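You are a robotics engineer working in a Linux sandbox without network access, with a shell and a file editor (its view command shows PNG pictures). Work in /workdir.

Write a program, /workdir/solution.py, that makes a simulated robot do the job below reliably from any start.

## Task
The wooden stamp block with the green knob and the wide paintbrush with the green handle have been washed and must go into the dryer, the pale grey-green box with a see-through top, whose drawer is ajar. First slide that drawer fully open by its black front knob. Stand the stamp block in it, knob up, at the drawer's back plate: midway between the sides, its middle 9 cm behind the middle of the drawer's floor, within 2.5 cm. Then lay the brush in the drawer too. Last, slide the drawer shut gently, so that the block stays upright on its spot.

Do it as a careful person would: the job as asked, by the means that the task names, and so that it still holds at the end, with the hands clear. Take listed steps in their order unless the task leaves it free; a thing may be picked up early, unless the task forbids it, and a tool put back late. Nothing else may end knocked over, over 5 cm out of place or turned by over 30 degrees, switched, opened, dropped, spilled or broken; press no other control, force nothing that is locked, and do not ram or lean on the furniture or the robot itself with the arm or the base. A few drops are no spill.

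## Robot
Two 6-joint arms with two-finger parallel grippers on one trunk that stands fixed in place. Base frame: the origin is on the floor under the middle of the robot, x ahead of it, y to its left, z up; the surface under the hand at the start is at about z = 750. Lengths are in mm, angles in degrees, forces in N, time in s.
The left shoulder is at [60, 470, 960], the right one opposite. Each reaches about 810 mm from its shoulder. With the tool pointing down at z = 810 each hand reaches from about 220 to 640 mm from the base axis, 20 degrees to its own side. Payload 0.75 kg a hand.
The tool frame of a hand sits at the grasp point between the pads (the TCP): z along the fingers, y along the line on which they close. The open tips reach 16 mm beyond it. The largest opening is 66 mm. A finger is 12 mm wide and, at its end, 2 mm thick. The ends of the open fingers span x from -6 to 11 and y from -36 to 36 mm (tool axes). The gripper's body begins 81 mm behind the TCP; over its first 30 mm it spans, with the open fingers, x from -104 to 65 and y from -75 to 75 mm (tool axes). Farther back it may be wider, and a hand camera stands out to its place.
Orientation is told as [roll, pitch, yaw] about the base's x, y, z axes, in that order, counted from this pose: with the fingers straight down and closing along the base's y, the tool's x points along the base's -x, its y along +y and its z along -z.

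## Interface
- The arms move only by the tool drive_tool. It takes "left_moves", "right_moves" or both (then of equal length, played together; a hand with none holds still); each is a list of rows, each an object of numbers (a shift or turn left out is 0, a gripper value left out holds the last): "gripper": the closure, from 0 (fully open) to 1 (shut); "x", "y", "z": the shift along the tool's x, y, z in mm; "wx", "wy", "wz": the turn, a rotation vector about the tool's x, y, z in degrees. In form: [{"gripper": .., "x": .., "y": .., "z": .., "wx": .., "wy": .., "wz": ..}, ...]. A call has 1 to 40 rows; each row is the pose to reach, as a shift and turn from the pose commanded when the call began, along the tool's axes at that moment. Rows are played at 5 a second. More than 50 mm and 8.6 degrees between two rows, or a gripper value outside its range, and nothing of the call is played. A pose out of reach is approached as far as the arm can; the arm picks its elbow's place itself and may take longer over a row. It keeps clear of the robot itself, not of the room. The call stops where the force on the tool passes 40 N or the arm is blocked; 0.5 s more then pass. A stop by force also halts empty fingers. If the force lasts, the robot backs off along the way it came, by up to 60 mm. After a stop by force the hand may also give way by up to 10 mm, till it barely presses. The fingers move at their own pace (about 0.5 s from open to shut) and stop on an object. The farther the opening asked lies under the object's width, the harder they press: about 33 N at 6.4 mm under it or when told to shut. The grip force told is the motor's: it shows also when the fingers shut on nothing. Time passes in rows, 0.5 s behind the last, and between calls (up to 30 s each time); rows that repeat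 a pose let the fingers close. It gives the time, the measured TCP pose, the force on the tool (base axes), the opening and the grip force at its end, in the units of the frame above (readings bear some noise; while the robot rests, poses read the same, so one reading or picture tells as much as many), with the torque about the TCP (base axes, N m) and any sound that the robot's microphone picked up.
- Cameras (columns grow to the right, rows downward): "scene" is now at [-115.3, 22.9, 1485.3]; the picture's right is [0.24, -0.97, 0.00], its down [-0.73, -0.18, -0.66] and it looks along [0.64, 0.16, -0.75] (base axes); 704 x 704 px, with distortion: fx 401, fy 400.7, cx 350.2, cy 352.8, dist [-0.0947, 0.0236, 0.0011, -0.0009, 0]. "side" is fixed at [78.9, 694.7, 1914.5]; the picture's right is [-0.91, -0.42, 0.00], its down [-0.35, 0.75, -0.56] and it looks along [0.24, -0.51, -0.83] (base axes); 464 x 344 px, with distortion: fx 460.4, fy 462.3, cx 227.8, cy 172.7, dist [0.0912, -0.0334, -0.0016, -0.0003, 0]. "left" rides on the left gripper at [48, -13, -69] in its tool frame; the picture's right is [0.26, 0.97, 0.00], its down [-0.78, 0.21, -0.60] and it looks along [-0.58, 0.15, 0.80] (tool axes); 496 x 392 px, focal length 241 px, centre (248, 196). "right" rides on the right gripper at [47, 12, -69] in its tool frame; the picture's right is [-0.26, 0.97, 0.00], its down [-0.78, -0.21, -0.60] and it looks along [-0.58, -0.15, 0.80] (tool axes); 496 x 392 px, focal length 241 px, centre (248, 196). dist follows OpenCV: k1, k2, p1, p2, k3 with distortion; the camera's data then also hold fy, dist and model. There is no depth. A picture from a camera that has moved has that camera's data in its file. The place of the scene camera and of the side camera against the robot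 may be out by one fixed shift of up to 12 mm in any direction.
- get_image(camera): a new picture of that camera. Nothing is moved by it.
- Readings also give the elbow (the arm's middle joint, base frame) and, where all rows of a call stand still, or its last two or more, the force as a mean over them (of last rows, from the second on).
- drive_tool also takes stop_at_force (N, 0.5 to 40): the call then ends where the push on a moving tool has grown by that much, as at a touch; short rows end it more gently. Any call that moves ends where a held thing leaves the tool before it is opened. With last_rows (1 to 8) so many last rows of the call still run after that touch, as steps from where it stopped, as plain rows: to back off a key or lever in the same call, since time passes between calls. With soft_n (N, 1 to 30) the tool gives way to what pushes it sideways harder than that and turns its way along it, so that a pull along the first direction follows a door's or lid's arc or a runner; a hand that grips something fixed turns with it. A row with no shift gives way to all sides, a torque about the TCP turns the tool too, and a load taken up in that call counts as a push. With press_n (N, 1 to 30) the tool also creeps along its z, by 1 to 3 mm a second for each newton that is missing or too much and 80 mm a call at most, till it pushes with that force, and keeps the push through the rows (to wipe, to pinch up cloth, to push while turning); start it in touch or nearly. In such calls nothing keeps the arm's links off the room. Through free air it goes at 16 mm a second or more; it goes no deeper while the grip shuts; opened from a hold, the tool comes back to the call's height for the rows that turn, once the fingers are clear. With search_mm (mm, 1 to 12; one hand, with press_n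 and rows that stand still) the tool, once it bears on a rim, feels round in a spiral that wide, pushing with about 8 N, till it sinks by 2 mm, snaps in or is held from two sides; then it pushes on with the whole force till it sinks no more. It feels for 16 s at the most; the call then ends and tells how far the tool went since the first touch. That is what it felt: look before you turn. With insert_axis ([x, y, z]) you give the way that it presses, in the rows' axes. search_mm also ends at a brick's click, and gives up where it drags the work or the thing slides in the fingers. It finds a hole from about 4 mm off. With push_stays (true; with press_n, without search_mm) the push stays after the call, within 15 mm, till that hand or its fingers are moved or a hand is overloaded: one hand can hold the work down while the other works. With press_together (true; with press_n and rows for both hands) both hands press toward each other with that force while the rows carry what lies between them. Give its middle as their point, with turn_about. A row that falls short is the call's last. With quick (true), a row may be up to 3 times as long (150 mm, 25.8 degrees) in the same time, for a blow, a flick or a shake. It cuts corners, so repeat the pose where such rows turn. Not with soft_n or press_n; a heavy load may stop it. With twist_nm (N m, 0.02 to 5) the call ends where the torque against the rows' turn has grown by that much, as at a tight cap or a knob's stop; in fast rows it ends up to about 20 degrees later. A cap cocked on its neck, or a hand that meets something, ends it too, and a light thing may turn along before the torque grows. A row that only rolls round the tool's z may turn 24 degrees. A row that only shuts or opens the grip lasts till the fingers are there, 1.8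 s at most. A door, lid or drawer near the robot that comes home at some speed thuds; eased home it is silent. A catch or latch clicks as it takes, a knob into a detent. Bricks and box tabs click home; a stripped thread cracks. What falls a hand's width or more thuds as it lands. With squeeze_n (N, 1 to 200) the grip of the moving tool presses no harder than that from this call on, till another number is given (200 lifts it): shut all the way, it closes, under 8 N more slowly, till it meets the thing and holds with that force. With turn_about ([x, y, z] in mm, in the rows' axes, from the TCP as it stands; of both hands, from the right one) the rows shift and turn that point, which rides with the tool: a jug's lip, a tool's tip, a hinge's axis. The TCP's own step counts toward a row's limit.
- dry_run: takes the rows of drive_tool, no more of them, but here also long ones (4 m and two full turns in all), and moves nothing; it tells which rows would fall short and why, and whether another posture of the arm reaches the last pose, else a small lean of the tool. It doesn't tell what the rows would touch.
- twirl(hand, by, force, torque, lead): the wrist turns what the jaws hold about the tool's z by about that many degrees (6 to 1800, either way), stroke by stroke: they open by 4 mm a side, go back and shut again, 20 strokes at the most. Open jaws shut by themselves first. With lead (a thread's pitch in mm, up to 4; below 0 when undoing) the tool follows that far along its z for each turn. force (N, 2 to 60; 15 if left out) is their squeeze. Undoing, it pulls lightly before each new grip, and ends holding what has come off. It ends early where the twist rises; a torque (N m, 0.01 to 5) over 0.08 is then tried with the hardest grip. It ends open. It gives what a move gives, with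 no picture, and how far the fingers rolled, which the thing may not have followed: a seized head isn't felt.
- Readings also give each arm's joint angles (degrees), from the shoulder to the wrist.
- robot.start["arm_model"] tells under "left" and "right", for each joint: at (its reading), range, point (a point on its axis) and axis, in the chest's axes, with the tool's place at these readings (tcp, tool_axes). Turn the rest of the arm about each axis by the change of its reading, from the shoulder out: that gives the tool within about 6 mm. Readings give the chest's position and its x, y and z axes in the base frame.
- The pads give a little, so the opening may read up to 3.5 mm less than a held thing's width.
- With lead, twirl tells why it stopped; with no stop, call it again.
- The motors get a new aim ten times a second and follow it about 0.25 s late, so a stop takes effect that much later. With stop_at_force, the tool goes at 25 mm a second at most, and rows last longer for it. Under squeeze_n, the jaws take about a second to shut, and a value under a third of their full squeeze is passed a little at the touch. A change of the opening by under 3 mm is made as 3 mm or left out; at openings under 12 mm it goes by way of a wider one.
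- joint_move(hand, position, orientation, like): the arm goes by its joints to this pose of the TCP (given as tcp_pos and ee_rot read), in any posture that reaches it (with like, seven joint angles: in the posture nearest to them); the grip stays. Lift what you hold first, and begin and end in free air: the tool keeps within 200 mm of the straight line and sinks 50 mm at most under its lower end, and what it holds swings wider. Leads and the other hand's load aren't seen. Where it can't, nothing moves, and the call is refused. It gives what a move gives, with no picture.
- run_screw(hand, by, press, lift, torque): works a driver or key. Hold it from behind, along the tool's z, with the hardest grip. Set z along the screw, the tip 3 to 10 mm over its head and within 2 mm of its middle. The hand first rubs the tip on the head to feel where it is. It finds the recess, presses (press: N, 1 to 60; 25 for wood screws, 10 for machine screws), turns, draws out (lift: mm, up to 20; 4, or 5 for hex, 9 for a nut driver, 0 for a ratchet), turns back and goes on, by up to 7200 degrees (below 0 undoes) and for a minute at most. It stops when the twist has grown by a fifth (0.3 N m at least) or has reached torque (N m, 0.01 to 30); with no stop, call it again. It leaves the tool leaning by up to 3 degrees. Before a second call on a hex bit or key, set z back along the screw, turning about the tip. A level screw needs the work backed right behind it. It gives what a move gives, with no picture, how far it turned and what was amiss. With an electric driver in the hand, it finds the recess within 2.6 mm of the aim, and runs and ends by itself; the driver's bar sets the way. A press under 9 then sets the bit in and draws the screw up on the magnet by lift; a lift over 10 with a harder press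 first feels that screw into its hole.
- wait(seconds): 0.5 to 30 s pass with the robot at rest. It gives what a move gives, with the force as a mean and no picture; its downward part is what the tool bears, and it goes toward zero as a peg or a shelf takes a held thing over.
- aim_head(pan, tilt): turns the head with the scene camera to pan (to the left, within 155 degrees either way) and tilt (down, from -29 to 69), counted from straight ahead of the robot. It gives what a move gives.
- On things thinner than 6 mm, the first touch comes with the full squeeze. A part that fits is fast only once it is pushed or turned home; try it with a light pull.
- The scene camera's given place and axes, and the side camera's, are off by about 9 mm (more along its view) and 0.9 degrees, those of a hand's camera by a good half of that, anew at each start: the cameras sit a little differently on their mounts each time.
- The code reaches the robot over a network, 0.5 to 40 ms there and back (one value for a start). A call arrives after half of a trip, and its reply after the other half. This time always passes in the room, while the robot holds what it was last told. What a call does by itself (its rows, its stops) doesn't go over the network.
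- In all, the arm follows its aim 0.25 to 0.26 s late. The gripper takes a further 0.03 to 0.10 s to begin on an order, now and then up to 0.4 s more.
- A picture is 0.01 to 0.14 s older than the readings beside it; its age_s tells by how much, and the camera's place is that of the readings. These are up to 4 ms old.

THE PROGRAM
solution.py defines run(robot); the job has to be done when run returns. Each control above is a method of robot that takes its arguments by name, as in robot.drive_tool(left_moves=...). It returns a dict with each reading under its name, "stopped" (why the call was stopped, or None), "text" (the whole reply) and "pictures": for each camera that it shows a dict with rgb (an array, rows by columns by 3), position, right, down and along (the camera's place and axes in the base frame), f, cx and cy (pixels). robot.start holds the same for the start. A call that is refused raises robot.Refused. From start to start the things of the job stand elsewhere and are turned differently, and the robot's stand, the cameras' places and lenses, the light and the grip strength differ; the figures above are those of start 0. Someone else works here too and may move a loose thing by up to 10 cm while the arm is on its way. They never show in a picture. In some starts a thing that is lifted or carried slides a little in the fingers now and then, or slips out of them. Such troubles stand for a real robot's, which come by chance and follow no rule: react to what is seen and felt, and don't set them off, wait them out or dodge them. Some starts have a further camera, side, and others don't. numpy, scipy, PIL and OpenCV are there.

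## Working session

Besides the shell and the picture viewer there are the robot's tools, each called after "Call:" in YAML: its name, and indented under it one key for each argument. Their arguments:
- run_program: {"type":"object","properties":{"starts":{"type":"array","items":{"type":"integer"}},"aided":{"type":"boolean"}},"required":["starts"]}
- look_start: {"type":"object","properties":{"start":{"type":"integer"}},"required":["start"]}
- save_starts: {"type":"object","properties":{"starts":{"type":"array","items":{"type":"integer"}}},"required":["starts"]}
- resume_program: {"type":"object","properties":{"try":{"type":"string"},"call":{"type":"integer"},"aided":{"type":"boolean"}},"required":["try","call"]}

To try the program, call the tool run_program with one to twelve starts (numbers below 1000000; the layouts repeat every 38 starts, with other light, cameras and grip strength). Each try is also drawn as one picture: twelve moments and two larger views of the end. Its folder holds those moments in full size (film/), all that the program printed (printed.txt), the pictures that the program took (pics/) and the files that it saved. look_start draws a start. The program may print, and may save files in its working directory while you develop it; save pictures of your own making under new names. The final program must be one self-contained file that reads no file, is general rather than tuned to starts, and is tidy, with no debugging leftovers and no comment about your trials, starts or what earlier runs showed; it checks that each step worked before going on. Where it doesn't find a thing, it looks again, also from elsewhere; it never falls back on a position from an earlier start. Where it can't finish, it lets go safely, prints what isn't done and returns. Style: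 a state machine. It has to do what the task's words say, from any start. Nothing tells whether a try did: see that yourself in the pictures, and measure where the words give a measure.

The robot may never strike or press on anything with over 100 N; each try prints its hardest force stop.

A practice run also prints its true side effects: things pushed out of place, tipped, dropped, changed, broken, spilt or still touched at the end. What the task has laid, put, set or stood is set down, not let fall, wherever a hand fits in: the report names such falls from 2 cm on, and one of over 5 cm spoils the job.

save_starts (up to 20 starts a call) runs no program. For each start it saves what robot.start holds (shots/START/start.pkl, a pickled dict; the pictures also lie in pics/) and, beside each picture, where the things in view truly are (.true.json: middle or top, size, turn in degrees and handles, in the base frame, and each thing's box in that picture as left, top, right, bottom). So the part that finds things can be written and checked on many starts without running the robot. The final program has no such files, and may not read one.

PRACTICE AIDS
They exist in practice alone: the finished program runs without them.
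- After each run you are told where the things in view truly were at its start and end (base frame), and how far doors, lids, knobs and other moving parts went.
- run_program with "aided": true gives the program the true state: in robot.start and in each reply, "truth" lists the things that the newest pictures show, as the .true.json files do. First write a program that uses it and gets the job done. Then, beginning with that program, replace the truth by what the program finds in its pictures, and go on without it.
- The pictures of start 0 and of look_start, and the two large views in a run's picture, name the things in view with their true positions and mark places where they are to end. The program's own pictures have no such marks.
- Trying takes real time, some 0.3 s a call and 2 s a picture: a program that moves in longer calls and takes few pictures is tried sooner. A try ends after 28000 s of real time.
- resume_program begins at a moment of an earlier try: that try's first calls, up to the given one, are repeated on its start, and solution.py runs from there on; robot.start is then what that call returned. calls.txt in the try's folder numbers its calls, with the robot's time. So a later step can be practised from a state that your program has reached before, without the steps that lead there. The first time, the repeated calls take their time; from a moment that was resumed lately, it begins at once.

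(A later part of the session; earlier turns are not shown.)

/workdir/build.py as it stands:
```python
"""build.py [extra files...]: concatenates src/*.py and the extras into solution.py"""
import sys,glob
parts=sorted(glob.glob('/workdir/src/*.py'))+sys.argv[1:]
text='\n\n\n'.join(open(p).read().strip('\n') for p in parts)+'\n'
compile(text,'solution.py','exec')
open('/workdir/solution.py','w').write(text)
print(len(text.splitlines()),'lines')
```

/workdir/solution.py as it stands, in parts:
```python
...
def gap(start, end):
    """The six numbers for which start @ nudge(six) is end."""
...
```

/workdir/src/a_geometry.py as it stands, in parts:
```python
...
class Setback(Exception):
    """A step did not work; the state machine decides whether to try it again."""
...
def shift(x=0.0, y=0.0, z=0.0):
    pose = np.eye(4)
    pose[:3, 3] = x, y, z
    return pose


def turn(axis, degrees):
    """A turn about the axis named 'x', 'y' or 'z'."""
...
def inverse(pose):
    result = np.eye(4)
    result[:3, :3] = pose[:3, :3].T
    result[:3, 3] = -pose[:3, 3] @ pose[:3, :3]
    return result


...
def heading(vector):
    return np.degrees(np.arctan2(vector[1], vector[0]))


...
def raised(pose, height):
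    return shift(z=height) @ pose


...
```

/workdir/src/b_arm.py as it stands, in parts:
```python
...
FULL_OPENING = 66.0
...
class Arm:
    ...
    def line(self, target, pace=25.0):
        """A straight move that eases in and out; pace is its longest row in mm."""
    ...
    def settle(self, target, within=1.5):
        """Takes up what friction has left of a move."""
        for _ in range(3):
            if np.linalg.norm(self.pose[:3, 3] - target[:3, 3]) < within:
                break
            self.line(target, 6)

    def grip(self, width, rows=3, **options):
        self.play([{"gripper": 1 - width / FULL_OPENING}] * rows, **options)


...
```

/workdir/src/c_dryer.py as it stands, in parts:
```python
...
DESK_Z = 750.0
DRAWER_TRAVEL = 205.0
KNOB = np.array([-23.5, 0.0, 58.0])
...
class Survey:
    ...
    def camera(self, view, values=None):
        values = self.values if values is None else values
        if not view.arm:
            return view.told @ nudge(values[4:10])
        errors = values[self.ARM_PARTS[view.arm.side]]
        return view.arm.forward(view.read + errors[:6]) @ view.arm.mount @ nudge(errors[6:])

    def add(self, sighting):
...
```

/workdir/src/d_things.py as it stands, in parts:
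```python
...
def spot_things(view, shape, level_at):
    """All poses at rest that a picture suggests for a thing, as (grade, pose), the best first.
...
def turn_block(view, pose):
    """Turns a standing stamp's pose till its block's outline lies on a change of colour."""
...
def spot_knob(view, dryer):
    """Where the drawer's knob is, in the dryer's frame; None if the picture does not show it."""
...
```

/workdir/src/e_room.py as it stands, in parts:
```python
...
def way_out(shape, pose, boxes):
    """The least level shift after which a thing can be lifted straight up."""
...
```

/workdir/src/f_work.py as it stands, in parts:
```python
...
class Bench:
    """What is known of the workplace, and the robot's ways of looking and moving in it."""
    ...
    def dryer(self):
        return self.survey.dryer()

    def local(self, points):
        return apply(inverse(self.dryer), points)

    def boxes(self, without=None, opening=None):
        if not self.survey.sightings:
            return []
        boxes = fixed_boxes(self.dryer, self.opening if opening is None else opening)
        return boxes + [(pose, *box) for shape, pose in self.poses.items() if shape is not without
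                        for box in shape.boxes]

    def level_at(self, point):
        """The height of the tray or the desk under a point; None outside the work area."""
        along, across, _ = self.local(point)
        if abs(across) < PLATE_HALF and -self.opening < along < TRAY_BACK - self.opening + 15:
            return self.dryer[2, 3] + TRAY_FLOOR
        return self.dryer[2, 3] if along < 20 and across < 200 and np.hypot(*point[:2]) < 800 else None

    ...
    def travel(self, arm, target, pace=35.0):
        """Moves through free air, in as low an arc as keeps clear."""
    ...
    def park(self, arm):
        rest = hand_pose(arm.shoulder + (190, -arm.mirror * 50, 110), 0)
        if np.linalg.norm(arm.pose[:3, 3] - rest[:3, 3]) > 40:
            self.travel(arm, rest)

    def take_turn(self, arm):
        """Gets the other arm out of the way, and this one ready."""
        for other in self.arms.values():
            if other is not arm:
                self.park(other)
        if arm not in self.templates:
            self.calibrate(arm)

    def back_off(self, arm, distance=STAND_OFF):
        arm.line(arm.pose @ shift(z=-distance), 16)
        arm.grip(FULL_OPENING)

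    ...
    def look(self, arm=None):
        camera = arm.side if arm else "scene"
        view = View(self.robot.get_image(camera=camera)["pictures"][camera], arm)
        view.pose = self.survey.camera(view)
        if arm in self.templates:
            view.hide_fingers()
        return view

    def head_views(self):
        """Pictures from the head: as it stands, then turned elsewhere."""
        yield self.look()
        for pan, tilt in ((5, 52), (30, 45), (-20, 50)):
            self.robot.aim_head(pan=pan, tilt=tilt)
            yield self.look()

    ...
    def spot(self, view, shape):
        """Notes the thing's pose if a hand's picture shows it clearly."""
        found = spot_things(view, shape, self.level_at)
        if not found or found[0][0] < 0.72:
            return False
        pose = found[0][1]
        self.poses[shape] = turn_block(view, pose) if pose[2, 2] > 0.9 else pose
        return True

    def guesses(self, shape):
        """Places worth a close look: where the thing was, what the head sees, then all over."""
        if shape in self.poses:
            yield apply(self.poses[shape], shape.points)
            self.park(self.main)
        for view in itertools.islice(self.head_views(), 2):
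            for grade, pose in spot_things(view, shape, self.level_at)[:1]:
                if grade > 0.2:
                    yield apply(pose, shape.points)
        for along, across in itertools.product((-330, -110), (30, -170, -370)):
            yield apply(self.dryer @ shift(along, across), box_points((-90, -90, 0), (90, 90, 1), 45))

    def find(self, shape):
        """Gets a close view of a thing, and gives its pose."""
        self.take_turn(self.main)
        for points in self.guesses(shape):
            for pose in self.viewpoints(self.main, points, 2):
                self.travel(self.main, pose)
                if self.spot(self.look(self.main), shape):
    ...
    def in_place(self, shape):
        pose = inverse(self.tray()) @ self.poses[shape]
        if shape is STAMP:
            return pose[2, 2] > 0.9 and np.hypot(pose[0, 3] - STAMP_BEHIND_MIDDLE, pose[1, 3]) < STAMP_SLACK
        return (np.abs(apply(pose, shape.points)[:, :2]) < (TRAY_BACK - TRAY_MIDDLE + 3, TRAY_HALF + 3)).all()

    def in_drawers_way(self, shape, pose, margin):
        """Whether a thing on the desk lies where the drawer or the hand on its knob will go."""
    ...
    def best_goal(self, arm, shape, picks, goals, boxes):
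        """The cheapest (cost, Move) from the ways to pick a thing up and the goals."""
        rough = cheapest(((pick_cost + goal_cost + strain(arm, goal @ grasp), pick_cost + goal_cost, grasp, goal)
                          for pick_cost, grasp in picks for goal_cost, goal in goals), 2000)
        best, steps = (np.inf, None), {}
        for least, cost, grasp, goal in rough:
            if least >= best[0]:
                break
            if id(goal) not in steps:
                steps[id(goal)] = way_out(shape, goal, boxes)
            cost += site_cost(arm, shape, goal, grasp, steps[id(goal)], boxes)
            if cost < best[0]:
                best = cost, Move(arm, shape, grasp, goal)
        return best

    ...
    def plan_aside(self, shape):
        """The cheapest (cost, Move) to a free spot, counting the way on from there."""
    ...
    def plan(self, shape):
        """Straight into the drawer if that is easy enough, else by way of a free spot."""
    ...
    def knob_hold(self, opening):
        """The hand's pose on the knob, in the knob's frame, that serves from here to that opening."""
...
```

```bash
cd /workdir && (nohup python3 dev/plan.py $(seq 0 2 37) > v/planA.txt 2>&1 &) ; (nohup python3 dev/plan.py $(seq 1 2 37) > v/planB.txt 2>&1 &) ; cat summ.py | head -30; python3 summ.py | cut -c1-200; cat mont.py; ls runs/005_start0 runs/005_start0/pics | head -40
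```

```text
import json,pickle,glob,os
for s in sorted(int(x) for x in os.listdir('shots')):
    d=pickle.load(open(f'shots/{s}/start.pkl','rb'))
    T={}
    for f in glob.glob(f'shots/{s}/pics/*.true.json'):
        for t in json.load(open(f))['things']: T[t['name']]=t
    dr=T.get('dryer drawer',{}); st=T.get('rubber stamp',{}); b=T.get('wide brush',{}); tr=T.get('dryer tray',{})
    print(s,'side' in d['pictures'], 'knob',dr.get('handles'),dr.get('axis'),dr.get('now'),dr.get('shut_open'),'tray',tr.get('top'),tr.get('size'),'| stamp',st.get('centre'),st.get('size'),st.get('yaw'),'| brush',b.get('centre'),b.get('size'),b.get('yaw'))
    print('      L',d['left_tcp_pos'],'R',d['right_tcp_pos'],d['head pan, tilt'],d['chest position'],d['pictures']['scene']['position'],d['pictures']['scene']['rgb'].shape, d['pictures']['left']['rgb'].shape,[k for k in T if k not in('dryer drawer','rubber stamp','wide brush','dryer tray')])
0 True knob [[548.0, 185.0, 808.0]] [-1.0, 0.0, 0.0] 50.0 [0.0, 205.0] tray [682.0, 185.0, 765.0] [244.0, 212.0] | stamp [325.0, 196.0, 783.0] [60.0, 28.0, 66.0] -90.0 | brush [318.0, 2.0, 756.0] [185
      L [333.0, 254.2, 1112.4] R [352.1, -39.4, 1032.4] [14.0, 48.7] [0.0, 0.0, 960.0] [-115.3   22.9 1485.3] (704, 704, 3) (392, 496, 3) ['gesso cup', 'gesso pump', 'mixing cup', 'practice canvas boa
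1 True knob [[548.0, 185.0, 808.0]] [-1.0, 0.0, 0.0] 50.0 [0.0, 205.0] tray [682.0, 185.0, 765.0] [244.0, 212.0] | stamp [280.0, 177.0, 783.0] [60.0, 28.0, 66.0] -90.0 | brush [281.0, 70.0, 756.0] [18
      L [314.6, 276.6, 1130.2] R [289.9, -0.6, 1050.7] [-0.1, 52.6] [0.2, -0.1, 959.9] [-1.1740e+02 -2.0000e-01  1.4791e+03] (704, 704, 3) (392, 496, 3) ['gesso cup', 'gesso pump', 'mixing cup']
2 True knob [[598.0, 135.0, 808.0]] [-1.0, 0.0, 0.0] 50.0 [0.0, 205.0] tray [732.0, 135.0, 765.0] [244.0, 212.0] | stamp [391.0, 161.0, 783.0] [60.0, 28.0, 66.0] -90.0 | brush [281.0, -172.0, 756.0] [
      L [328.7, 258.8, 1109.2] R [338.1, -105.8, 1003.1] [2.2, 50.4] [0.0, 0.1, 960.0] [-114.6    3.5 1482.5] (704, 704, 3) (392, 496, 3) ['gesso cup', 'gesso pump', 'practice canvas board', 'mixing c
3 True knob [[548.0, 185.0, 808.0]] [-1.0, 0.0, 0.0] 50.0 [0.0, 205.0] tray [682.0, 185.0, 765.0] [244.0, 212.0] | stamp [318.0, 198.0, 783.0] [60.0, 28.0, 66.0] -90.0 | brush [235.0, 1.0, 756.0] [185
      L [335.3, 249.9, 1041.1] R [349.4, -55.0, 1002.5] [-1.7, 56.8] [0.0, 0.1, 959.9] [-123.3   -2.5 1472.5] (704, 704, 3) (392, 496, 3) ['gesso cup', 'gesso pump', 'mixing cup', 'practice canvas boa
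4 True knob [[598.0, 135.0, 808.0]] [-1.0, 0.0, 0.0] 50.0 [0.0, 205.0] tray [732.0, 135.0, 765.0] [244.0, 212.0] | stamp [334.0, 101.0, 783.0] [60.0, 28.0, 66.0] -90.0 | brush [492.0, 99.0, 756.0] [18
      L [318.8, 271.5, 1098.7] R [287.2, -36.4, 1045.5] [8.1, 45.5] [0.1, 0.0, 959.8] [-109.7   13.8 1490.6] (704, 704, 3) (392, 496, 3) ['gesso cup']
5 True knob [[548.0, 135.0, 808.0]] [-1.0, 0.0, 0.0] 50.0 [0.0, 205.0] tray [682.0, 135.0, 765.0] [244.0, 212.0] | stamp [339.0, 132.0, 783.0] [60.0, 28.0, 66.0] -90.0 | brush [325.0, -199.0, 756.0] [
      L [350.8, 270.1, 1095.1] R [285.2, -51.6, 1071.4] [4.8, 55.8] [0.0, 0.0, 959.8] [-122.2    7.2 1474. ] (704, 704, 3) (392, 496, 3) ['gesso cup', 'gesso pump']
6 True knob [[498.0, 185.0, 808.0]] [-1.0, 0.0, 0.0] 50.0 [0.0, 205.0] tray [632.0, 185.0, 765.0] [244.0, 212.0] | stamp [248.0, 175.0, 783.0] [60.0, 28.0, 66.0] -90.0 | brush [332.0, -76.0, 756.0] [1
      L [323.4, 342.3, 1102.8] R [286.9, -40.7, 1072.3] [16.2, 52.4] [-0.0, 0.2, 960.0] [-120.7   25.1 1479.3] (704, 704, 3) (392, 496, 3) ['gesso cup', 'gesso pump', 'mixing cup', 'practice canvas bo
7 True knob [[548.0, 135.0, 808.0]] [-1.0, 0.0, 0.0] 50.0 [0.0, 205.0] tray [682.0, 135.0, 765.0] [244.0, 212.0] | stamp [286.0, 169.0, 783.0] [60.0, 28.0, 66.0] -90.0 | brush [448.0, 58.0, 756.0] [18
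      L [422.2, 347.2, 1052.8] R [289.3, -20.2, 1036.8] [7.6, 55.2] [-0.1, 0.0, 960.0] [-121.8   11.3 1474.9] (704, 704, 3) (392, 496, 3) ['gesso cup', 'gesso pump', 'mixing cup']
8 True knob [[498.0, 185.0, 808.0]] [-1.0, 0.0, 0.0] 50.0 [0.0, 205.0] tray [632.0, 185.0, 765.0] [244.0, 212.0] | stamp [237.0, 211.0, 783.0] [60.0, 28.0, 66.0] -90.0 | brush [281.0, -118.0, 756.0] [
      L [339.7, 299.1, 1105.1] R [350.2, -51.1, 1002.1] [2.7, 52.3] [0.1, 0.1, 960.0] [-117.1    4.3 1479.5] (704, 704, 3) (392, 496, 3) ['gesso cup', 'gesso pump', 'mixing cup', 'gesso bottle', 'prac
9 True knob [[598.0, 135.0, 808.0]] [-1.0, 0.0, 0.0] 50.0 [0.0, 205.0] tray [732.0, 135.0, 765.0] [244.0, 212.0] | stamp [343.0, 141.0, 783.0] [60.0, 28.0, 66.0] -90.0 | brush [425.0, -167.0, 756.0] [
      L [281.9, 214.6, 1124.9] R [277.1, -85.6, 1053.5] [7.9, 46.9] [0.1, -0.0, 959.9] [-111.2   13.3 1488.3] (704, 704, 3) (392, 496, 3) ['gesso cup']
10 True knob [[498.0, 185.0, 808.0]] [-1.0, 0.0, 0.0] 50.0 [0.0, 205.0] tray [632.0, 185.0, 765.0] [244.0, 212.0] | stamp [242.0, 173.0, 783.0] [60.0, 28.0, 66.0] -90.0 | brush [312.0, -26.0, 756.0] [
      L [351.8, 327.9, 1092.0] R [289.6, 1.7, 1002.5] [6.0, 55.2] [-0.1, 0.2, 960.0] [-121.5    9.  1475. ] (704, 704, 3) (392, 496, 3) ['gesso cup', 'gesso pump', 'mixing cup', 'gesso bottle', 'pract
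11 True knob [[498.0, 185.0, 808.0]] [-1.0, 0.0, 0.0] 50.0 [0.0, 205.0] tray [632.0, 185.0, 765.0] [244.0, 212.0] | stamp [237.0, 153.0, 783.0] [60.0, 28.0, 66.0] -90.0 | brush [296.0, -45.0, 756.0] [
      L [307.8, 284.5, 1130.1] R [348.9, -60.5, 1002.5] [9.9, 56.4] [-0.0, 0.0, 960.1] [-123.9   14.6 1473.2] (704, 704, 3) (392, 496, 3) ['gesso cup', 'gesso pump', 'mixing cup', 'gesso bottle', 'pra
12 True knob [[363.0, 483.0, 808.0]] [-0.71, -0.71, 0.0] 50.0 [0.0, 205.0] tray [457.0, 578.0, 765.0] [244.0, 212.0] | stamp [192.0, 286.0, 783.0] [60.0, 28.0, 66.0] -45.0 | brush [388.0, 100.0, 756.0
      L [300.6, 450.3, 1062.5] R [395.6, -469.3, 1036.1] [28.7, 50.7] [0.2, 0.0, 960.0] [-126.2   44.1 1482. ] (704, 704, 3) (392, 496, 3) ['gesso cup', 'gesso pump', 'mixing cup', 'paint dryer', 'dry
13 True knob [[498.0, 185.0, 808.0]] [-1.0, 0.0, 0.0] 50.0 [0.0, 205.0] tray [632.0, 185.0, 765.0] [244.0, 212.0] | stamp [265.0, 185.0, 783.0] [60.0, 28.0, 66.0] -90.0 | brush [282.0, -25.0, 756.0] [
      L [281.7, 215.2, 1123.3] R [289.8, 7.7, 1031.5] [8.1, 51.8] [-0.0, 0.0, 960.0] [-117.2   12.8 1480.3] (704, 704, 3) (392, 496, 3) ['gesso cup', 'gesso pump', 'mixing cup', 'gesso bottle', 'pract
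14 True knob [[548.0, 135.0, 808.0]] [-1.0, 0.0, 0.0] 50.0 [0.0, 205.0] tray [682.0, 135.0, 765.0] [244.0, 212.0] | stamp [282.0, 130.0, 783.0] [60.0, 28.0, 66.0] -90.0 | brush [368.0, -35.0, 756.0] [
      L [342.1, 290.9, 1031.8] R [343.9, -84.2, 1003.1] [15.3, 47.1] [0.0, 0.0, 960.1] [-114.    25.4 1487.8] (704, 704, 3) (392, 496, 3) ['gesso cup', 'gesso pump', 'mixing cup', 'practice canvas boa
15 True knob [[548.0, 135.0, 808.0]] [-1.0, 0.0, 0.0] 50.0 [0.0, 205.0] tray [682.0, 135.0, 765.0] [244.0, 212.0] | stamp [283.0, 124.0, 783.0] [60.0, 28.0, 66.0] -90.0 | brush [468.0, 47.0, 756.0] [1
      L [300.2, 188.4, 1124.2] R [281.8, -68.2, 1081.4] [5.5, 47.0] [0.1, -0.2, 959.9] [-110.9    9.3 1488.1] (704, 704, 3) (392, 496, 3) ['gesso cup', 'gesso pump']
16 True knob [[548.0, 135.0, 808.0]] [-1.0, 0.0, 0.0] 50.0 [0.0, 205.0] tray [682.0, 135.0, 765.0] [244.0, 212.0] | stamp [318.0, 135.0, 783.0] [60.0, 28.0, 66.0] -90.0 | brush [442.0, -38.0, 756.0] [
      L [280.5, 216.1, 1125.9] R [285.9, -48.0, 1053.3] [-6.0, 45.8] [0.1, 0.1, 959.8] [-109.6  -10.2 1490.1] (704, 704, 3) (392, 496, 3) ['gesso cup', 'gesso pump', 'mixing cup']
17 True knob [[598.0, 135.0, 808.0]] [-1.0, 0.0, 0.0] 50.0 [0.0, 205.0] tray [732.0, 135.0, 765.0] [244.0, 212.0] | stamp [382.0, 140.0, 783.0] [60.0, 28.0, 66.0] -90.0 | brush [476.0, 61.0, 756.0] [1
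      L [441.6, 341.0, 1027.9] R [352.5, -32.9, 1001.9] [1.9, 45.9] [0.1, 0.1, 960.1] [-109.2    3.2 1490. ] (704, 704, 3) (392, 496, 3) ['gesso cup', 'gesso pump', 'mixing cup', 'practice canvas boar
18 True knob [[548.0, 135.0, 808.0]] [-1.0, 0.0, 0.0] 50.0 [0.0, 205.0] tray [682.0, 135.0, 765.0] [244.0, 212.0] | stamp [302.0, 118.0, 783.0] [60.0, 28.0, 66.0] -90.0 | brush [437.0, 89.0, 756.0] [1
      L [401.6, 275.3, 1056.1] R [342.2, -89.0, 1025.5] [-4.1, 44.4] [-0.1, -0.1, 959.8] [-107.8   -7.1 1492.6] (704, 704, 3) (392, 496, 3) ['gesso cup', 'gesso pump', 'mixing cup', 'practice canvas b
19 True knob [[548.0, 135.0, 808.0]] [-1.0, 0.0, 0.0] 50.0 [0.0, 205.0] tray [682.0, 135.0, 765.0] [244.0, 212.0] | stamp [341.0, 102.0, 783.0] [60.0, 28.0, 66.0] -90.0 | brush [320.0, 0.0, 756.0] [18
      L [299.4, 189.2, 1098.8] R [344.5, -80.3, 1003.2] [5.9, 49.1] [-0.0, 0.1, 960.0] [-113.4    9.7 1484.7] (704, 704, 3) (392, 496, 3) ['gesso cup', 'gesso pump', 'mixing cup', 'practice canvas boa
20 True knob [[598.0, 185.0, 808.0]] [-1.0, 0.0, 0.0] 50.0 [0.0, 205.0] tray [732.0, 185.0, 765.0] [244.0, 212.0] | stamp [373.0, 192.0, 783.0] [60.0, 28.0, 66.0] -90.0 | brush [353.0, -119.0, 756.0] 
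      L [325.9, 307.7, 1062.4] R [349.5, -57.8, 1002.7] [12.4, 44.3] [-0.1, 0.1, 960.0] [-109.6   21.4 1492.8] (704, 704, 3) (392, 496, 3) ['gesso cup', 'gesso pump', 'practice canvas board', 'mixing 
21 True knob [[598.0, 185.0, 808.0]] [-1.0, 0.0, 0.0] 50.0 [0.0, 205.0] tray [732.0, 185.0, 765.0] [244.0, 212.0] | stamp [363.0, 217.0, 783.0] [60.0, 28.0, 66.0] -90.0 | brush [267.0, -46.0, 756.0] [
      L [341.0, 329.6, 1094.2] R [353.8, -5.6, 1001.0] [2.2, 42.8] [-0.1, -0.0, 959.7] [-105.8    4.  1495.5] (704, 704, 3) (392, 496, 3) ['gesso cup', 'gesso pump', 'mixing cup', 'practice canvas boa
22 True knob [[598.0, 185.0, 808.0]] [-1.0, 0.0, 0.0] 50.0 [0.0, 205.0] tray [732.0, 185.0, 765.0] [244.0, 212.0] | stamp [344.0, 161.0, 783.0] [60.0, 28.0, 66.0] -90.0 | brush [274.0, -107.0, 756.0] 
      L [302.1, 289.5, 1112.0] R [345.9, -76.4, 1002.7] [-2.2, 58.7] [-0.1, -0.0, 960.0] [-126.1   -3.1 1469.9] (704, 704, 3) (392, 496, 3) ['gesso cup', 'gesso pump', 'practice canvas board', 'mixing
23 True knob [[598.0, 185.0, 808.0]] [-1.0, 0.0, 0.0] 50.0 [0.0, 205.0] tray [732.0, 185.0, 765.0] [244.0, 212.0] | stamp [350.0, 200.0, 783.0] [60.0, 28.0, 66.0] -90.0 | brush [300.0, -41.0, 756.0] [
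      L [389.0, 314.4, 1082.9] R [352.7, -27.6, 1002.0] [5.8, 56.2] [-0.1, 0.1, 959.9] [-122.8    8.6 1473.5] (704, 704, 3) (392, 496, 3) ['gesso cup', 'gesso pump', 'mixing cup', 'practice canvas boa
24 True knob [[548.0, 135.0, 808.0]] [-1.0, 0.0, 0.0] 50.0 [0.0, 205.0] tray [682.0, 135.0, 765.0] [244.0, 212.0] | stamp [300.0, 150.0, 783.0] [60.0, 28.0, 66.0] -90.0 | brush [244.0, -229.0, 756.0] 
      L [344.8, 238.4, 1083.3] R [339.7, -99.8, 1002.9] [-7.1, 47.3] [-0.2, -0.1, 960.1] [-111.5  -11.9 1487.7] (704, 704, 3) (392, 496, 3) ['gesso cup', 'gesso pump', 'mixing cup', 'practice canvas b
25 True knob [[548.0, 135.0, 808.0]] [-1.0, 0.0, 0.0] 50.0 [0.0, 205.0] tray [682.0, 135.0, 765.0] [244.0, 212.0] | stamp [285.0, 118.0, 783.0] [60.0, 28.0, 66.0] -90.0 | brush [314.0, -200.0, 756.0] 
      L [311.5, 169.5, 1076.3] R [337.8, -104.3, 1003.3] [-3.6, 49.9] [-0.0, 0.1, 960.0] [-114.1   -5.8 1483.3] (704, 704, 3) (392, 496, 3) ['gesso cup', 'gesso pump', 'mixing cup', 'practice canvas b
26 True knob [[548.0, 185.0, 808.0]] [-1.0, 0.0, 0.0] 50.0 [0.0, 205.0] tray [682.0, 185.0, 765.0] [244.0, 212.0] | stamp [327.0, 220.0, 783.0] [60.0, 28.0, 66.0] -90.0 | brush [326.0, 93.0, 756.0] [1
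      L [382.8, 414.5, 1091.3] R [354.0, -10.1, 1001.9] [2.8, 53.0] [-0.0, -0.1, 959.9] [-118.     4.4 1478.4] (704, 704, 3) (392, 496, 3) ['gesso cup', 'gesso pump', 'mixing cup', 'gesso bottle', 'pr
27 True knob [[645.0, 129.0, 808.0]] [-0.71, -0.71, 0.0] 50.0 [0.0, 205.0] tray [740.0, 224.0, 765.0] [244.0, 212.0] | stamp [474.0, -45.0, 783.0] [60.0, 28.0, 66.0] -45.0 | brush [391.0, -74.0, 756.0
      L [342.2, 241.2, 1080.0] R [345.6, -78.4, 1024.0] [8.0, 53.6] [-0.1, 0.0, 960.2] [-119.5   12.3 1477.5] (704, 704, 3) (392, 496, 3) []
28 True knob [[498.0, 185.0, 808.0]] [-1.0, 0.0, 0.0] 50.0 [0.0, 205.0] tray [632.0, 185.0, 765.0] [244.0, 212.0] | stamp [283.0, 208.0, 783.0] [60.0, 28.0, 66.0] -90.0 | brush [306.0, -180.0, 756.0] 
      L [369.8, 285.9, 1096.0] R [287.4, -39.3, 1062.8] [7.6, 44.4] [0.0, -0.1, 960.0] [-108.3   13.2 1492.5] (704, 704, 3) (392, 496, 3) ['gesso cup', 'gesso pump', 'mixing cup', 'practice canvas boa
29 True knob [[548.0, 135.0, 808.0]] [-1.0, 0.0, 0.0] 50.0 [0.0, 205.0] tray [682.0, 135.0, 765.0] [244.0, 212.0] | stamp [283.0, 111.0, 783.0] [60.0, 28.0, 66.0] -90.0 | brush [356.0, -104.0, 756.0] 
      L [386.7, 320.6, 1068.2] R [350.2, -50.4, 1002.8] [-1.9, 40.6] [-0.1, 0.1, 959.9] [-103.7   -3.5 1499.3] (704, 704, 3) (392, 496, 3) ['gesso cup', 'gesso pump', 'mixing cup', 'gesso bottle', 'pr
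30 True knob [[598.0, 135.0, 808.0]] [-1.0, 0.0, 0.0] 50.0 [0.0, 205.0] tray [732.0, 135.0, 765.0] [244.0, 212.0] | stamp [337.0, 106.0, 783.0] [60.0, 28.0, 66.0] -90.0 | brush [505.0, 35.0, 756.0] [1
      L [298.4, 192.1, 1128.1] R [347.8, -64.9, 1002.7] [2.9, 47.5] [-0.1, 0.1, 960.0] [-111.1    4.9 1487.3] (704, 704, 3) (392, 496, 3) ['gesso cup', 'gesso pump', 'mixing cup', 'practice canvas boa
31 True knob [[548.0, 185.0, 808.0]] [-1.0, 0.0, 0.0] 50.0 [0.0, 205.0] tray [682.0, 185.0, 765.0] [244.0, 212.0] | stamp [286.0, 202.0, 783.0] [60.0, 28.0, 66.0] -90.0 | brush [269.0, -99.0, 756.0] [
      L [365.5, 319.9, 1033.9] R [352.2, -34.2, 1001.9] [1.6, 55.5] [0.1, 0.2, 959.9] [-121.5    2.5 1474.5] (704, 704, 3) (392, 496, 3) ['gesso cup', 'gesso pump', 'mixing cup', 'practice canvas boar
32 True knob [[598.0, 135.0, 808.0]] [-1.0, 0.0, 0.0] 50.0 [0.0, 205.0] tray [732.0, 135.0, 765.0] [244.0, 212.0] | stamp [333.0, 109.0, 783.0] [60.0, 28.0, 66.0] -90.0 | brush [530.0, 137.0, 756.0] [
      L [408.6, 273.6, 1033.7] R [349.3, -58.5, 1029.7] [8.4, 50.3] [-0.1, -0.1, 960.0] [-115.5   13.5 1482.6] (704, 704, 3) (392, 496, 3) ['gesso cup', 'gesso pump', 'mixing cup', 'practice canvas bo
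33 True knob [[548.0, 135.0, 808.0]] [-1.0, 0.0, 0.0] 50.0 [0.0, 205.0] tray [682.0, 135.0, 765.0] [244.0, 212.0] | stamp [280.0, 166.0, 783.0] [60.0, 28.0, 66.0] -90.0 | brush [249.0, -24.0, 756.0] [
      L [286.8, 208.5, 1133.3] R [289.0, -25.3, 1037.6] [-2.1, 45.4] [-0.0, 0.0, 960.0] [-108.6   -3.6 1490.9] (704, 704, 3) (392, 496, 3) ['gesso cup', 'gesso pump', 'mixing cup']
34 True knob [[598.0, 135.0, 808.0]] [-1.0, 0.0, 0.0] 50.0 [0.0, 205.0] tray [732.0, 135.0, 765.0] [244.0, 212.0] | stamp [391.0, 127.0, 783.0] [60.0, 28.0, 66.0] -90.0 | brush [447.0, -186.0, 756.0] 
      L [313.4, 166.3, 1086.0] R [340.6, -95.3, 1002.6] [-5.4, 52.3] [-0.2, 0.0, 959.9] [-117.4   -8.3 1479.4] (704, 704, 3) (392, 496, 3) ['gesso cup', 'gesso pump', 'practice canvas board', 'mixing 
35 True knob [[598.0, 135.0, 808.0]] [-1.0, 0.0, 0.0] 50.0 [0.0, 205.0] tray [732.0, 135.0, 765.0] [244.0, 212.0] | stamp [350.0, 150.0, 783.0] [60.0, 28.0, 66.0] -90.0 | brush [538.0, 70.0, 756.0] [1
      L [332.4, 254.8, 1060.8] R [352.7, -32.1, 1001.9] [16.4, 40.6] [0.1, -0.1, 960.1] [-107.7   29.1 1499.2] (704, 704, 3) (392, 496, 3) ['gesso cup', 'gesso pump', 'mixing cup', 'practice canvas bo
36 True knob [[575.0, 271.0, 808.0]] [-0.71, -0.71, 0.0] 50.0 [0.0, 205.0] tray [670.0, 366.0, 765.0] [244.0, 212.0] | stamp [423.0, 130.0, 783.0] [60.0, 28.0, 66.0] -45.0 | brush [442.0, -76.0, 756.0
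      L [335.1, 347.9, 1045.0] R [289.5, 7.2, 1001.9] [7.1, 54.7] [-0.2, 0.1, 960.1] [-120.8   10.6 1475.8] (704, 704, 3) (392, 496, 3) []
37 True knob [[548.0, 185.0, 808.0]] [-1.0, 0.0, 0.0] 50.0 [0.0, 205.0] tray [682.0, 185.0, 765.0] [244.0, 212.0] | stamp [319.0, 215.0, 783.0] [60.0, 28.0, 66.0] -90.0 | brush [325.0, 64.0, 756.0] [1
      L [366.4, 339.2, 1072.7] R [351.3, -44.2, 1001.6] [2.7, 49.7] [0.0, -0.0, 959.9] [-113.8    4.4 1483.6] (704, 704, 3) (392, 496, 3) ['gesso cup', 'gesso pump', 'mixing cup', 'practice canvas boa
import sys,pickle,numpy as np,cv2
def mont(ims,cols,out,scale=1,labels=None):
    ims=[cv2.resize(i,None,fx=scale,fy=scale,interpolation=cv2.INTER_AREA if scale<1 else cv2.INTER_CUBIC) for i in ims]
    h=max(i.shape[0] for i in ims); w=max(i.shape[1] for i in ims)
    rows=(len(ims)+cols-1)//cols
    M=np.zeros((rows*h,cols*w,3),np.uint8)
    for k,i in enumerate(ims):
        i=i.copy()
        if labels: cv2.putText(i,str(labels[k]),(4,16),cv2.FONT_HERSHEY_SIMPLEX,0.55,(255,255,0),2)
        M[k//cols*h:k//cols*h+i.shape[0],k%cols*w:k%cols*w+i.shape[1]]=i
    cv2.imwrite(out,M[...,::-1])
def load(s): return pickle.load(open(f'/workdir/shots/{s}/start.pkl','rb'))
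runs/005_start0:
calls.txt
film
film.png
log.pkl
pics
printed.txt
solution.py

runs/005_start0/pics:
000_left.json
000_left.png
000_right.json
000_right.png
000_scene.json
000_scene.png
000_side.json
000_side.png
004_scene.json
004_scene.png
007_left.json
007_left.png
009_left.json
009_left.png
012_left.json
012_left.png
015_left.json
015_left.png
017_left.json
017_left.png
022_left.json
022_left.png
027_left.json
027_left.png
032_left.json
032_left.png
037_left.json
037_left.png
042_left.json
042_left.png
```

View /workdir/start0/pics/000_scene.png

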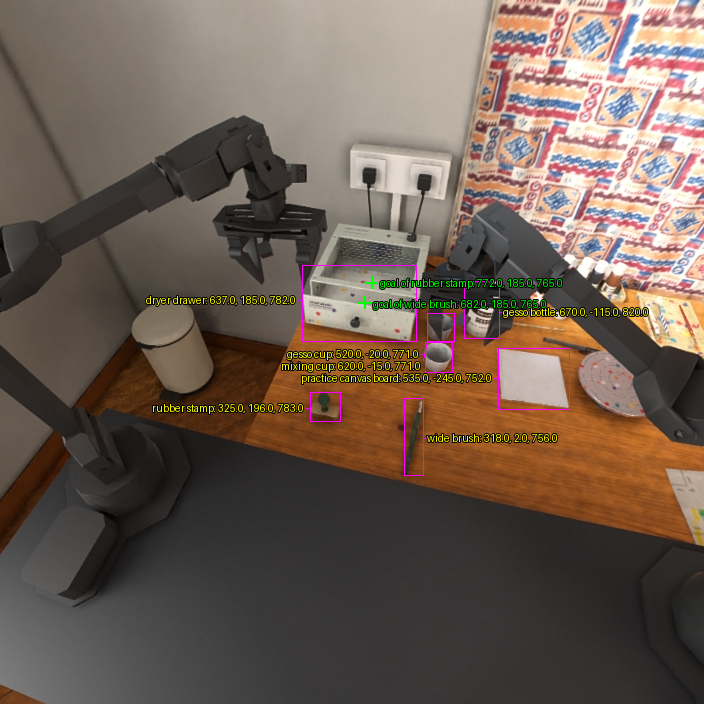

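```bash
cd /workdir && cat > src/g_job.py <<'EOF'
# ---------------------------------------------------------------- the job

class State(enum.Enum):
    FIND_DRYER = "find the dryer"
    CLEAR_WAY = "clear the drawer's way"
    OPEN_DRAWER = "slide the drawer open"
    STAND_STAMP = "stand the stamp at the back plate"
    LAY_BRUSH = "lay the brush in the drawer"
    SHUT_DRAWER = "slide the drawer shut"
    WITHDRAW = "take the hands clear"
    PICK_UP = "pick a thing up"
    SET_DOWN = "set a thing down"
    RECOVER = "get clear after a setback"
    GIVE_UP = "let go"
    END = "end"


STEPS = list(State)[:7]
MOST_VISITS = 14


class Job:
    """The state machine. Each state has a method of its name, which gives the next state.

    The task's steps look first and act on what they see, so they can be entered again and
    again: picking up, setting down and recovering all lead back to the step in hand.
    """

    def __init__(self, robot):
        self.robot, self.bench = robot, Bench(robot)
        self.step, self.move = State.FIND_DRYER, None

    def run(self):
        state, visits = self.step, dict.fromkeys(State, 0)
        while state is not State.END:
            visits[state] += 1
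            if state in STEPS:
                self.step = state
            if visits[state] > MOST_VISITS:
                state = State.GIVE_UP
            try:
                state = getattr(self, state.name.lower())()
            except (Setback, self.robot.Refused) as trouble:
                print(f"Could not {state.value}: {trouble}")
                state = State.END if state is State.GIVE_UP else State.RECOVER

    # ---- the task's steps

    def find_dryer(self):
        bench = self.bench
        for arm in bench.arms.values():
            bench.park(arm)
        sighting = next(filter(None, map(search_dryer, bench.head_views())), None)
        if not sighting:
            raise Setback("the head does not see it")
        bench.survey.add(sighting)
        bench.opening = sighting.opening
        bench.main = min(bench.arms.values(),
                         key=lambda arm: np.linalg.norm(arm.shoulder - bench.dryer[:3, 3]))
        return State.CLEAR_WAY

    def clear_way(self):
        bench = self.bench
        for shape in (BRUSH, STAMP):
            if bench.in_drawers_way(shape, bench.find(shape), 8):
                self.move = bench.plan_aside(shape)[1]
                if not self.move:
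                    raise Setback(f"no hand can take the {shape.name} out of the way")
                return State.PICK_UP
        return State.OPEN_DRAWER

    def open_drawer(self):
        self.slide_drawer(DRAWER_TRAVEL)
        return State.STAND_STAMP

    def stand_stamp(self):
        return self.stow(STAMP) or State.LAY_BRUSH

    def lay_brush(self):
        return self.stow(BRUSH) or State.SHUT_DRAWER

    def shut_drawer(self):
        if self.bench.opening > DRAWER_TRAVEL - 10:
            self.bench.find(STAMP)
            if not self.bench.in_place(STAMP):
                return State.STAND_STAMP
        self.slide_drawer(0)
        return State.WITHDRAW

    def withdraw(self):
        for arm in self.bench.arms.values():
            self.bench.park(arm)
        print("Done: the stamp stands at the back plate, the brush lies by it, the drawer is shut.")
        return State.END

    def stow(self, shape):
        """Sends for a thing unless it is seen in its place."""
        self.bench.find(shape)
        if self.bench.in_place(shape):
            return None
        self.move = self.bench.plan(shape)
        return State.PICK_UP

    def slide_drawer(self, opening):
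        bench, arm = self.bench, self.bench.main
        bench.take_turn(arm)
        hold = bench.knob_hold(opening)

        def on_knob(place):
            return bench.dryer @ shift(*KNOB) @ shift(-place) @ hold

        bench.travel(arm, on_knob(bench.opening) @ shift(z=-STAND_OFF))
        bench.measure_opening()
        if abs(bench.opening - opening) < 2.5:
            return
        way = np.sign(opening - bench.opening)
        arm.grip(DRAWER_KNOB.width + JAW_MARGIN)
        arm.line(on_knob(bench.opening) @ shift(z=-30), 16)
        arm.line(on_knob(bench.opening), 8)
        arm.settle(on_knob(bench.opening))
        arm.grip(0, 4)
        if not 14 < arm.width < 29:
            raise Setback(f"the jaws are {arm.width:.0f} mm apart, so they missed the knob")
        try:
            if way * (opening - bench.opening) > 25:
                arm.line(on_knob(opening - way * 20), 10)
            arm.line(on_knob(opening + way * 5), 3)
        finally:
            bench.shift_drawer(KNOB[0] - bench.local((arm.pose @ inverse(hold))[:3, 3])[0])
        arm.grip(DRAWER_KNOB.width + JAW_MARGIN)
        bench.back_off(arm)
        bench.measure_opening()
        if abs(bench.opening - opening) > 3:
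            raise Setback(f"it stands {bench.opening:.0f} mm open")

    # ---- moving a thing

    def pick_up(self):
        bench, move = self.bench, self.move
        arm, shape = move.arm, move.shape
        bench.take_turn(arm)
        planned = bench.poses[shape]
        bench.travel(arm, planned @ move.grasp @ shift(z=-STAND_OFF))
        if not bench.spot(bench.look(arm), shape):
            raise Setback(f"the {shape.name} is no longer there")
        pose = bench.poses[shape]
        if np.linalg.norm(gap(planned, pose)) > 18:
            raise Setback(f"the {shape.name} has moved")
        hand, step = pose @ move.grasp, way_out(shape, pose, bench.boxes(shape))
        arm.grip(shape.width + JAW_MARGIN)
        arm.line(hand @ shift(z=-35), 16)
        arm.line(hand @ shift(z=-4), 8)
        arm.settle(hand @ shift(z=-4))
        arm.line(hand, 4)
        reached = arm.pose
        arm.grip(0, 4)
        if not shape.width - 7 < arm.width < shape.width + 4:
            raise Setback(f"the jaws are {arm.width:.0f} mm apart, so they missed the {shape.name}")
        centred = shift(*reached[:3, 1] * (reached[:3, 1] @ (reached[:3, 3] - pose[:3, 3]))) @ pose
        move.grasp, bench.held = inverse(centred) @ reached, move
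        del bench.poses[shape]
        if step.any():
            arm.line(shift(*step) @ raised(reached, 3), 6)
        arm.line(shift(*step) @ raised(reached, HOVER), 14)
        return State.SET_DOWN

    def set_down(self):
        bench, move = self.bench, self.move
        arm, shape = move.arm, move.shape
        step = way_out(shape, move.goal, bench.boxes())
        bench.look(arm)
        bench.travel(arm, shift(*step) @ raised(move.goal @ move.grasp, HOVER), 25)
        bench.look(arm)
        hand = move.goal @ move.grasp
        arm.line(shift(*step) @ raised(hand, 8), 12)
        arm.line(raised(hand, 6), 6)
        arm.settle(raised(hand, 6))
        arm.line(raised(hand, -1.5), 3)
        bench.look(arm)
        arm.grip(shape.width + JAW_MARGIN, 4)
        bench.held, bench.poses[shape] = None, move.goal
        bench.back_off(arm)
        return self.step

    # ---- when a step has failed

    def recover(self):
        bench, move = self.bench, self.bench.held
        if move and move.arm.width > move.shape.width - 7:
            move.arm.line(raised(move.arm.pose, 25), 8)
            return State.SET_DOWN
        if move:
            under = move.arm.pose @ inverse(move.grasp)
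            bench.held, bench.poses[move.shape] = None, raised(under, DESK_Z + 30 - under[2, 3])
        for arm in bench.arms.values():
            if arm.width < FULL_OPENING - 4:
                arm.grip(min(max(arm.width + 12, 34), 46))
                bench.back_off(arm)
        return self.step

    def give_up(self):
        print("Not done: " + "; ".join(step.value for step in STEPS[STEPS.index(self.step):]) + ".")
        return State.END


def run(robot):
    Job(robot).run()
EOF
python3 - <<'EOF'
import re
p='/workdir/src/f_work.py'
s=open(p).read()
s=s.replace('''        found = spot_things(view, shape, self.level_at)
        if not found or found[0][0] < 0.72:
            return False
        pose = found[0][1]
        self.poses[shape] = turn_block(view, pose) if pose[2, 2] > 0.9 else pose
        return True
''','''        found = spot_things(view, shape, self.level_at)
        if not found or found[0][0] < 0.72:
            return False
        pose = found[0][1]
        if pose[2, 2] > 0.9:
            pose = turn_block(view, pose)
            if pose[:3, 0] @ self.poses.get(shape, pose)[:3, 0] < 0:
                pose = pose @ turn("z", 180)
        self.poses[shape] = pose
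        return True

    def shift_drawer(self, opening):
        """Notes how far the drawer is open, and moves what lies in it along."""
        opening = np.clip(opening, 0, DRAWER_TRAVEL)
        for shape, pose in self.poses.items():
            if self.level_at(pose[:3, 3]) not in (None, self.dryer[2, 3]):
                self.poses[shape] = shift(*self.dryer[:3, 0] * (self.opening - opening)) @ pose
        self.opening = opening

    def measure_opening(self):
        knob = spot_knob(self.look(self.main), self.dryer)
        if knob is None:
            raise Setback("the hand camera does not show the drawer's knob")
        self.shift_drawer(KNOB[0] - knob[0])
''')
open(p,'w').write(s)
EOF
cat > dev/trace.py <<'EOF'
import pickle, time as _time, traceback
LOG, TRACE, CUR = [], [], dict(state="", reply={}, n=0)
np.set_printoptions(precision=1, suppress=True, linewidth=200)


def trace(*a):
    TRACE.append("%6.1f c%-3d %-11s " % (CUR["reply"].get("time", 0), CUR["n"], CUR["state"]) + " ".join(str(x) for x in a))


class Proxy:
    def __init__(s, r): s.r = r; s.start = r.start; s.Refused = r.Refused
    def __getattr__(s, k):
        f = getattr(s.r, k)
        def g(**kw):
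            CUR["n"] += 1
            rep = f(**kw)
            CUR["reply"] = {**CUR["reply"], **rep}
            if k == "drive_tool":
                h = "left" if "left_moves" in kw else "right"
                rows = kw[h + "_moves"]
                extra = {a: b for a, b in rep.items() if not a.startswith(("left_", "right_", "chest", "head")) and a not in ("time", "text", "pictures", "truth") and b}
                trace(" ", h[0], len(rows), "g%.2f" % rows[-1]["gripper"] if "gripper" in rows[-1] else "", np.array(rep[h + "_tcp_pos"]), "F", np.array(rep[h + "_ft_force"]), "w", rep[h + "_width"], rep[h + "_grip_force"], extra or "")
            elif k != "get_image":
                trace(" ", k, rep["stopped"] or "")
            return rep
        return g


def _wrap(cls, name, before=None, after=None):
    f = getattr(cls, name)
    def g(self, *a, **k):
        if before: before(self, *a, **k)
        t = _time.process_time()
        r = f(self, *a, **k)
        if after: after(self, r, _time.process_time() - t, *a, **k)
        return r
    setattr(cls, name, g)


def _state(n):
    def b(self): CUR["state"] = n; trace("ENTER")
    return b


for _s in State:
    if _s is not State.END: _wrap(Job, _s.name.lower(), _state(_s.name))


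def _looked(self, v, dt, arm=None):
    LOG.append(dict(view=v, tag="%d %s" % (len(LOG), CUR["state"]), truth=CUR["reply"].get("truth"), opening=self.opening, pic=CUR["reply"]["pictures"][arm.side if arm else "scene"],
                    held=self.held and (self.held.shape.name, self.held.grasp.copy()), poses={k.name: p.copy() for k, p in self.poses.items()}, hand=arm and arm.pose))
    trace("look", len(LOG) - 1, arm.side if arm else "scene")


def _d(b, p):
    q = inverse(b.dryer) @ p
    return "%s up%.2f hx%.0f hz%.0f" % (q[:3, 3], q[2, 2], heading(q[:3, 0]), heading(q[:3, 2]))


_wrap(Bench, "look", after=_looked)
_wrap(Bench, "spot", after=lambda b, r, dt, v, sh: trace("spot", sh.name, r and _d(b, b.poses[sh]), r and b.poses[sh][:3, 3]))
_wrap(Bench, "shift_drawer", after=lambda b, r, dt, o: trace("opening %.1f" % o))
_wrap(Bench, "plan_direct", after=lambda b, r, dt, sh: trace("direct %.1f %.0fs" % (r[0], dt), r[1] and _d(b, r[1].goal)))
_wrap(Bench, "plan_aside", after=lambda b, r, dt, sh: trace("aside %.1f %.0fs" % (r[0], dt), r[1] and (r[1].arm.side, _d(b, r[1].goal))))
_wrap(Bench, "calibrate", after=lambda b, r, dt, arm: trace("calibrated", arm.offsets, "opening %.1f" % b.opening, b.dryer[:3, 3], "%.1f" % heading(b.dryer[:3, 0])))
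_wrap(Arm, "line", after=lambda a, r, dt, t, *x: trace("   line err", a.pose[:3, 3] - t[:3, 3], gap(t, a.pose)[3:]))
_print = print


def print(*a):
    trace("PRINT", *a); _print(*[str(x)[:150] for x in a])


def run(robot):
    job = Job(Proxy(robot))
    try:
        job.run()
    except Exception:
        TRACE.append(traceback.format_exc()); _print(traceback.format_exc()[-600:])
    sv, out = job.bench.survey, []
    for e in LOG:
        v = e.pop("view")
        out.append(dict(e, side=v.arm and v.arm.side, read=getattr(v, "read", None), width=getattr(v, "width", None), mount=v.arm and v.arm.mount, pose=sv.camera(v)))
    pickle.dump(dict(views=out, values=sv.values, dryer=sv.dryer()), open("log.pkl", "wb"))
    open("trace.txt", "w").write("\n".join(TRACE) + "\n")
EOF
python3 build.py dev/trace.py; cat v/planA.txt v/planB.txt | sort -n | cut -c1-260
```

```text
1488 lines
 0 open lean 20 roll 0 | stamp 3.4 l->[-13.   0.] tilt 30/0 hd -0 | brush 0.1 l->[-113.  -16.] tilt 10/-0 hd 90 | shut lean 20 roll -10 4s
 1 open lean 20 roll 0 | stamp 3.4 l->[-13.   0.] tilt 30/0 hd -0 | brush 0.1 l->[-113.   16.] tilt 0/-0 hd -90 | shut lean 20 roll -10 3s
 2 open lean 25 roll -10 | stamp 13.2 l->[-19.   0.] tilt 40/0 hd -12 | brush inf r->[-370. -180.] tilt 0/-0 hd 90 | brush 5.1 l->[-113.   16.] tilt 20/0 hd 90 | shut lean 40 roll -10 21s
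 3 open lean 20 roll 0 | stamp 3.4 l->[-13.   0.] tilt 30/0 hd -0 | brush 27.6 r->[-340. -150.] tilt 10/0 hd 90 | brush 0.0 l->[-113.   16.] tilt 0/0 hd 90 | shut lean 20 roll -10 10s
 4 ASIDE brush 7.5 l->[-400. -210.] tilt 10/-0 hd 90; open lean 25 roll -10 | stamp 13.4 l->[-19.   0.] tilt 40/0 hd -12 | brush 5.1 l->[-113.   16.] tilt 20/0 hd 90 | shut lean 40 roll -10 20s
 5 open lean 20 roll -10 | stamp 4.9 l->[-19.   0.] tilt 40/0 hd -3 | brush inf r->[-340. -150.] tilt 0/-0 hd 90 | brush 0.2 l->[-113.   16.] tilt 10/0 hd 90 | shut lean 25 roll -10 9s
 6 open lean 20 roll 0 | stamp 3.1 l->[-13.   0.] tilt 30/0 hd -0 | brush 2.7 l->[-113.   16.] tilt 20/-0 hd -90 | shut lean 20 roll 0 4s
 7 ASIDE brush 9.0 l->[-340. -180.] tilt 10/0 hd -90; open lean 20 roll -10 | stamp 5.1 l->[-19.   0.] tilt 33/-15 hd 5 | brush 0.5 l->[-113.  -16.] tilt 20/-0 hd 90 | shut lean 25 roll -10 7s
 8 open lean 20 roll 0 | stamp 3.1 l->[-13.   0.] tilt 30/0 hd -0 | brush 17.8 r->[-310. -180.] tilt 0/0 hd 90 | brush 0.0 l->[-113.   16.] tilt 0/-0 hd -90 | shut lean 20 roll 0 8s
 9 open lean 25 roll -10 | stamp 13.4 l->[-19.   0.] tilt 40/0 hd -12 | brush inf r->[-370. -180.] tilt 0/-0 hd 90 | brush 5.1 l->[-113.   16.] tilt 20/0 hd 90 | shut lean 40 roll -10 20s
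10 open lean 20 roll 0 | stamp 3.1 l->[-13.   0.] tilt 30/0 hd -0 | brush 0.1 l->[-109.   15.] tilt 10/0 hd -105 | shut lean 20 roll 0 4s
11 open lean 20 roll 0 | stamp 3.1 l->[-13.   0.] tilt 30/0 hd -0 | brush 0.9 l->[-109.   15.] tilt 10/-0 hd -105 | shut lean 20 roll 0 4s
13 open lean 20 roll 0 | stamp 6.8 l->[-19.   0.] tilt 25/-15 hd 2 | brush 0.2 l->[-113.   16.] tilt 0/0 hd -90 | shut lean 20 roll 0 4s
15 ASIDE brush 0.6 l->[-340. -180.] tilt 20/-0 hd 90; open lean 20 roll -10 | stamp 5.9 l->[-19.   0.] tilt 33/-15 hd 5 | brush 0.2 l->[-113.   16.] tilt 10/0 hd 90 | shut lean 25 roll -10 7s
```

Call:
run_program:
  starts: [0]

```text
start 0: the program ran to its end; ended at 222 s after 112 calls; force stops 0; side effects: none; picture: runs/006_start0/film.png
truly, at the start (base frame, mm): dryer drawer middle [637.0, 185.0, 782.0], slid to 50.0 (shut 0.0, open 205.0); rubber stamp middle [325.0, 196.0, 783.0], turned -90.0 degrees; dryer tray top [682.0, 185.0, 765.0], turned -90.0 degrees; wide brush middle [318.0, 2.0, 756.0], turned -2.0 degrees; gesso cup middle [520.0, -20.0, 771.0], turned -90.0 degrees; gesso pump middle [659.0, -115.0, 923.0], slid to -0.0 (shut 0.0, open 13.0); mixing cup middle [620.0, -15.0, 771.0], turned -90.0 degrees; practice canvas board middle [535.0, -245.0, 752.0], turned -86.0 degrees; gesso bottle middle [670.0, -115.0, 820.0], turned -90.0 degrees
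truly, at the end (base frame, mm): dryer drawer middle [686.0, 185.0, 782.0], slid to -0.0 (shut 0.0, open 205.0); rubber stamp middle [793.0, 184.0, 800.0], turned -81.0 degrees; dryer tray top [732.0, 185.0, 765.0], turned -90.0 degrees; wide brush middle [693.0, 185.0, 773.0], turned -91.0 degrees; paint rag middle [292.0, -605.0, 751.0], its own corners [[200.0, -539.0, 751.0], [230.0, -697.0, 753.0], [384.0, -672.0, 753.0], [359.0, -514.0, 751.0]], 100% lying open; wheel head middle [535.0, -430.0, 789.0], turned to -0.0 degrees (shut 0.0, open 360.0); half-done ring painting middle [490.0, -635.0, 752.0], turned -96.0 degrees; banding wheel middle [535.0, -430.0, 765.0], turned -90.0 degrees
truly, parts that move: dryer drawer slides from 0 (shut) to 205 (open) mm: 50 at the start, -0 to 205 on the way, -0 at the end; gesso pump slides from 0 (shut) to 13 (open) mm: -0 at the start, -0 to -0 on the way, -0 at the end; wheel head turns from 0 (shut) to 360 (open) degrees: -0 at the start, -0 to -0 on the way, -0 at the end; mixer power button slides from 0 (shut) to 2 (open) mm: -0 at the start, -0 to -0 on the way, -0 at the end; mixer cup slides from 0 (shut) to 4 (open) mm: -0 at the start, -0 to -0 on the way, -0 at the end; dryer dial turns from 0 (shut) to 180 (open) degrees: 0 at the start, 0 to 0 on the way, 0 at the end; dryer fan turns from 0 (shut) to 360 (open) degrees: 0 at the start, 0 to 0 on the way, -0 at the end
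Done: the stamp stands at the back plate, the brush lies by it, the drawer is shut.
```

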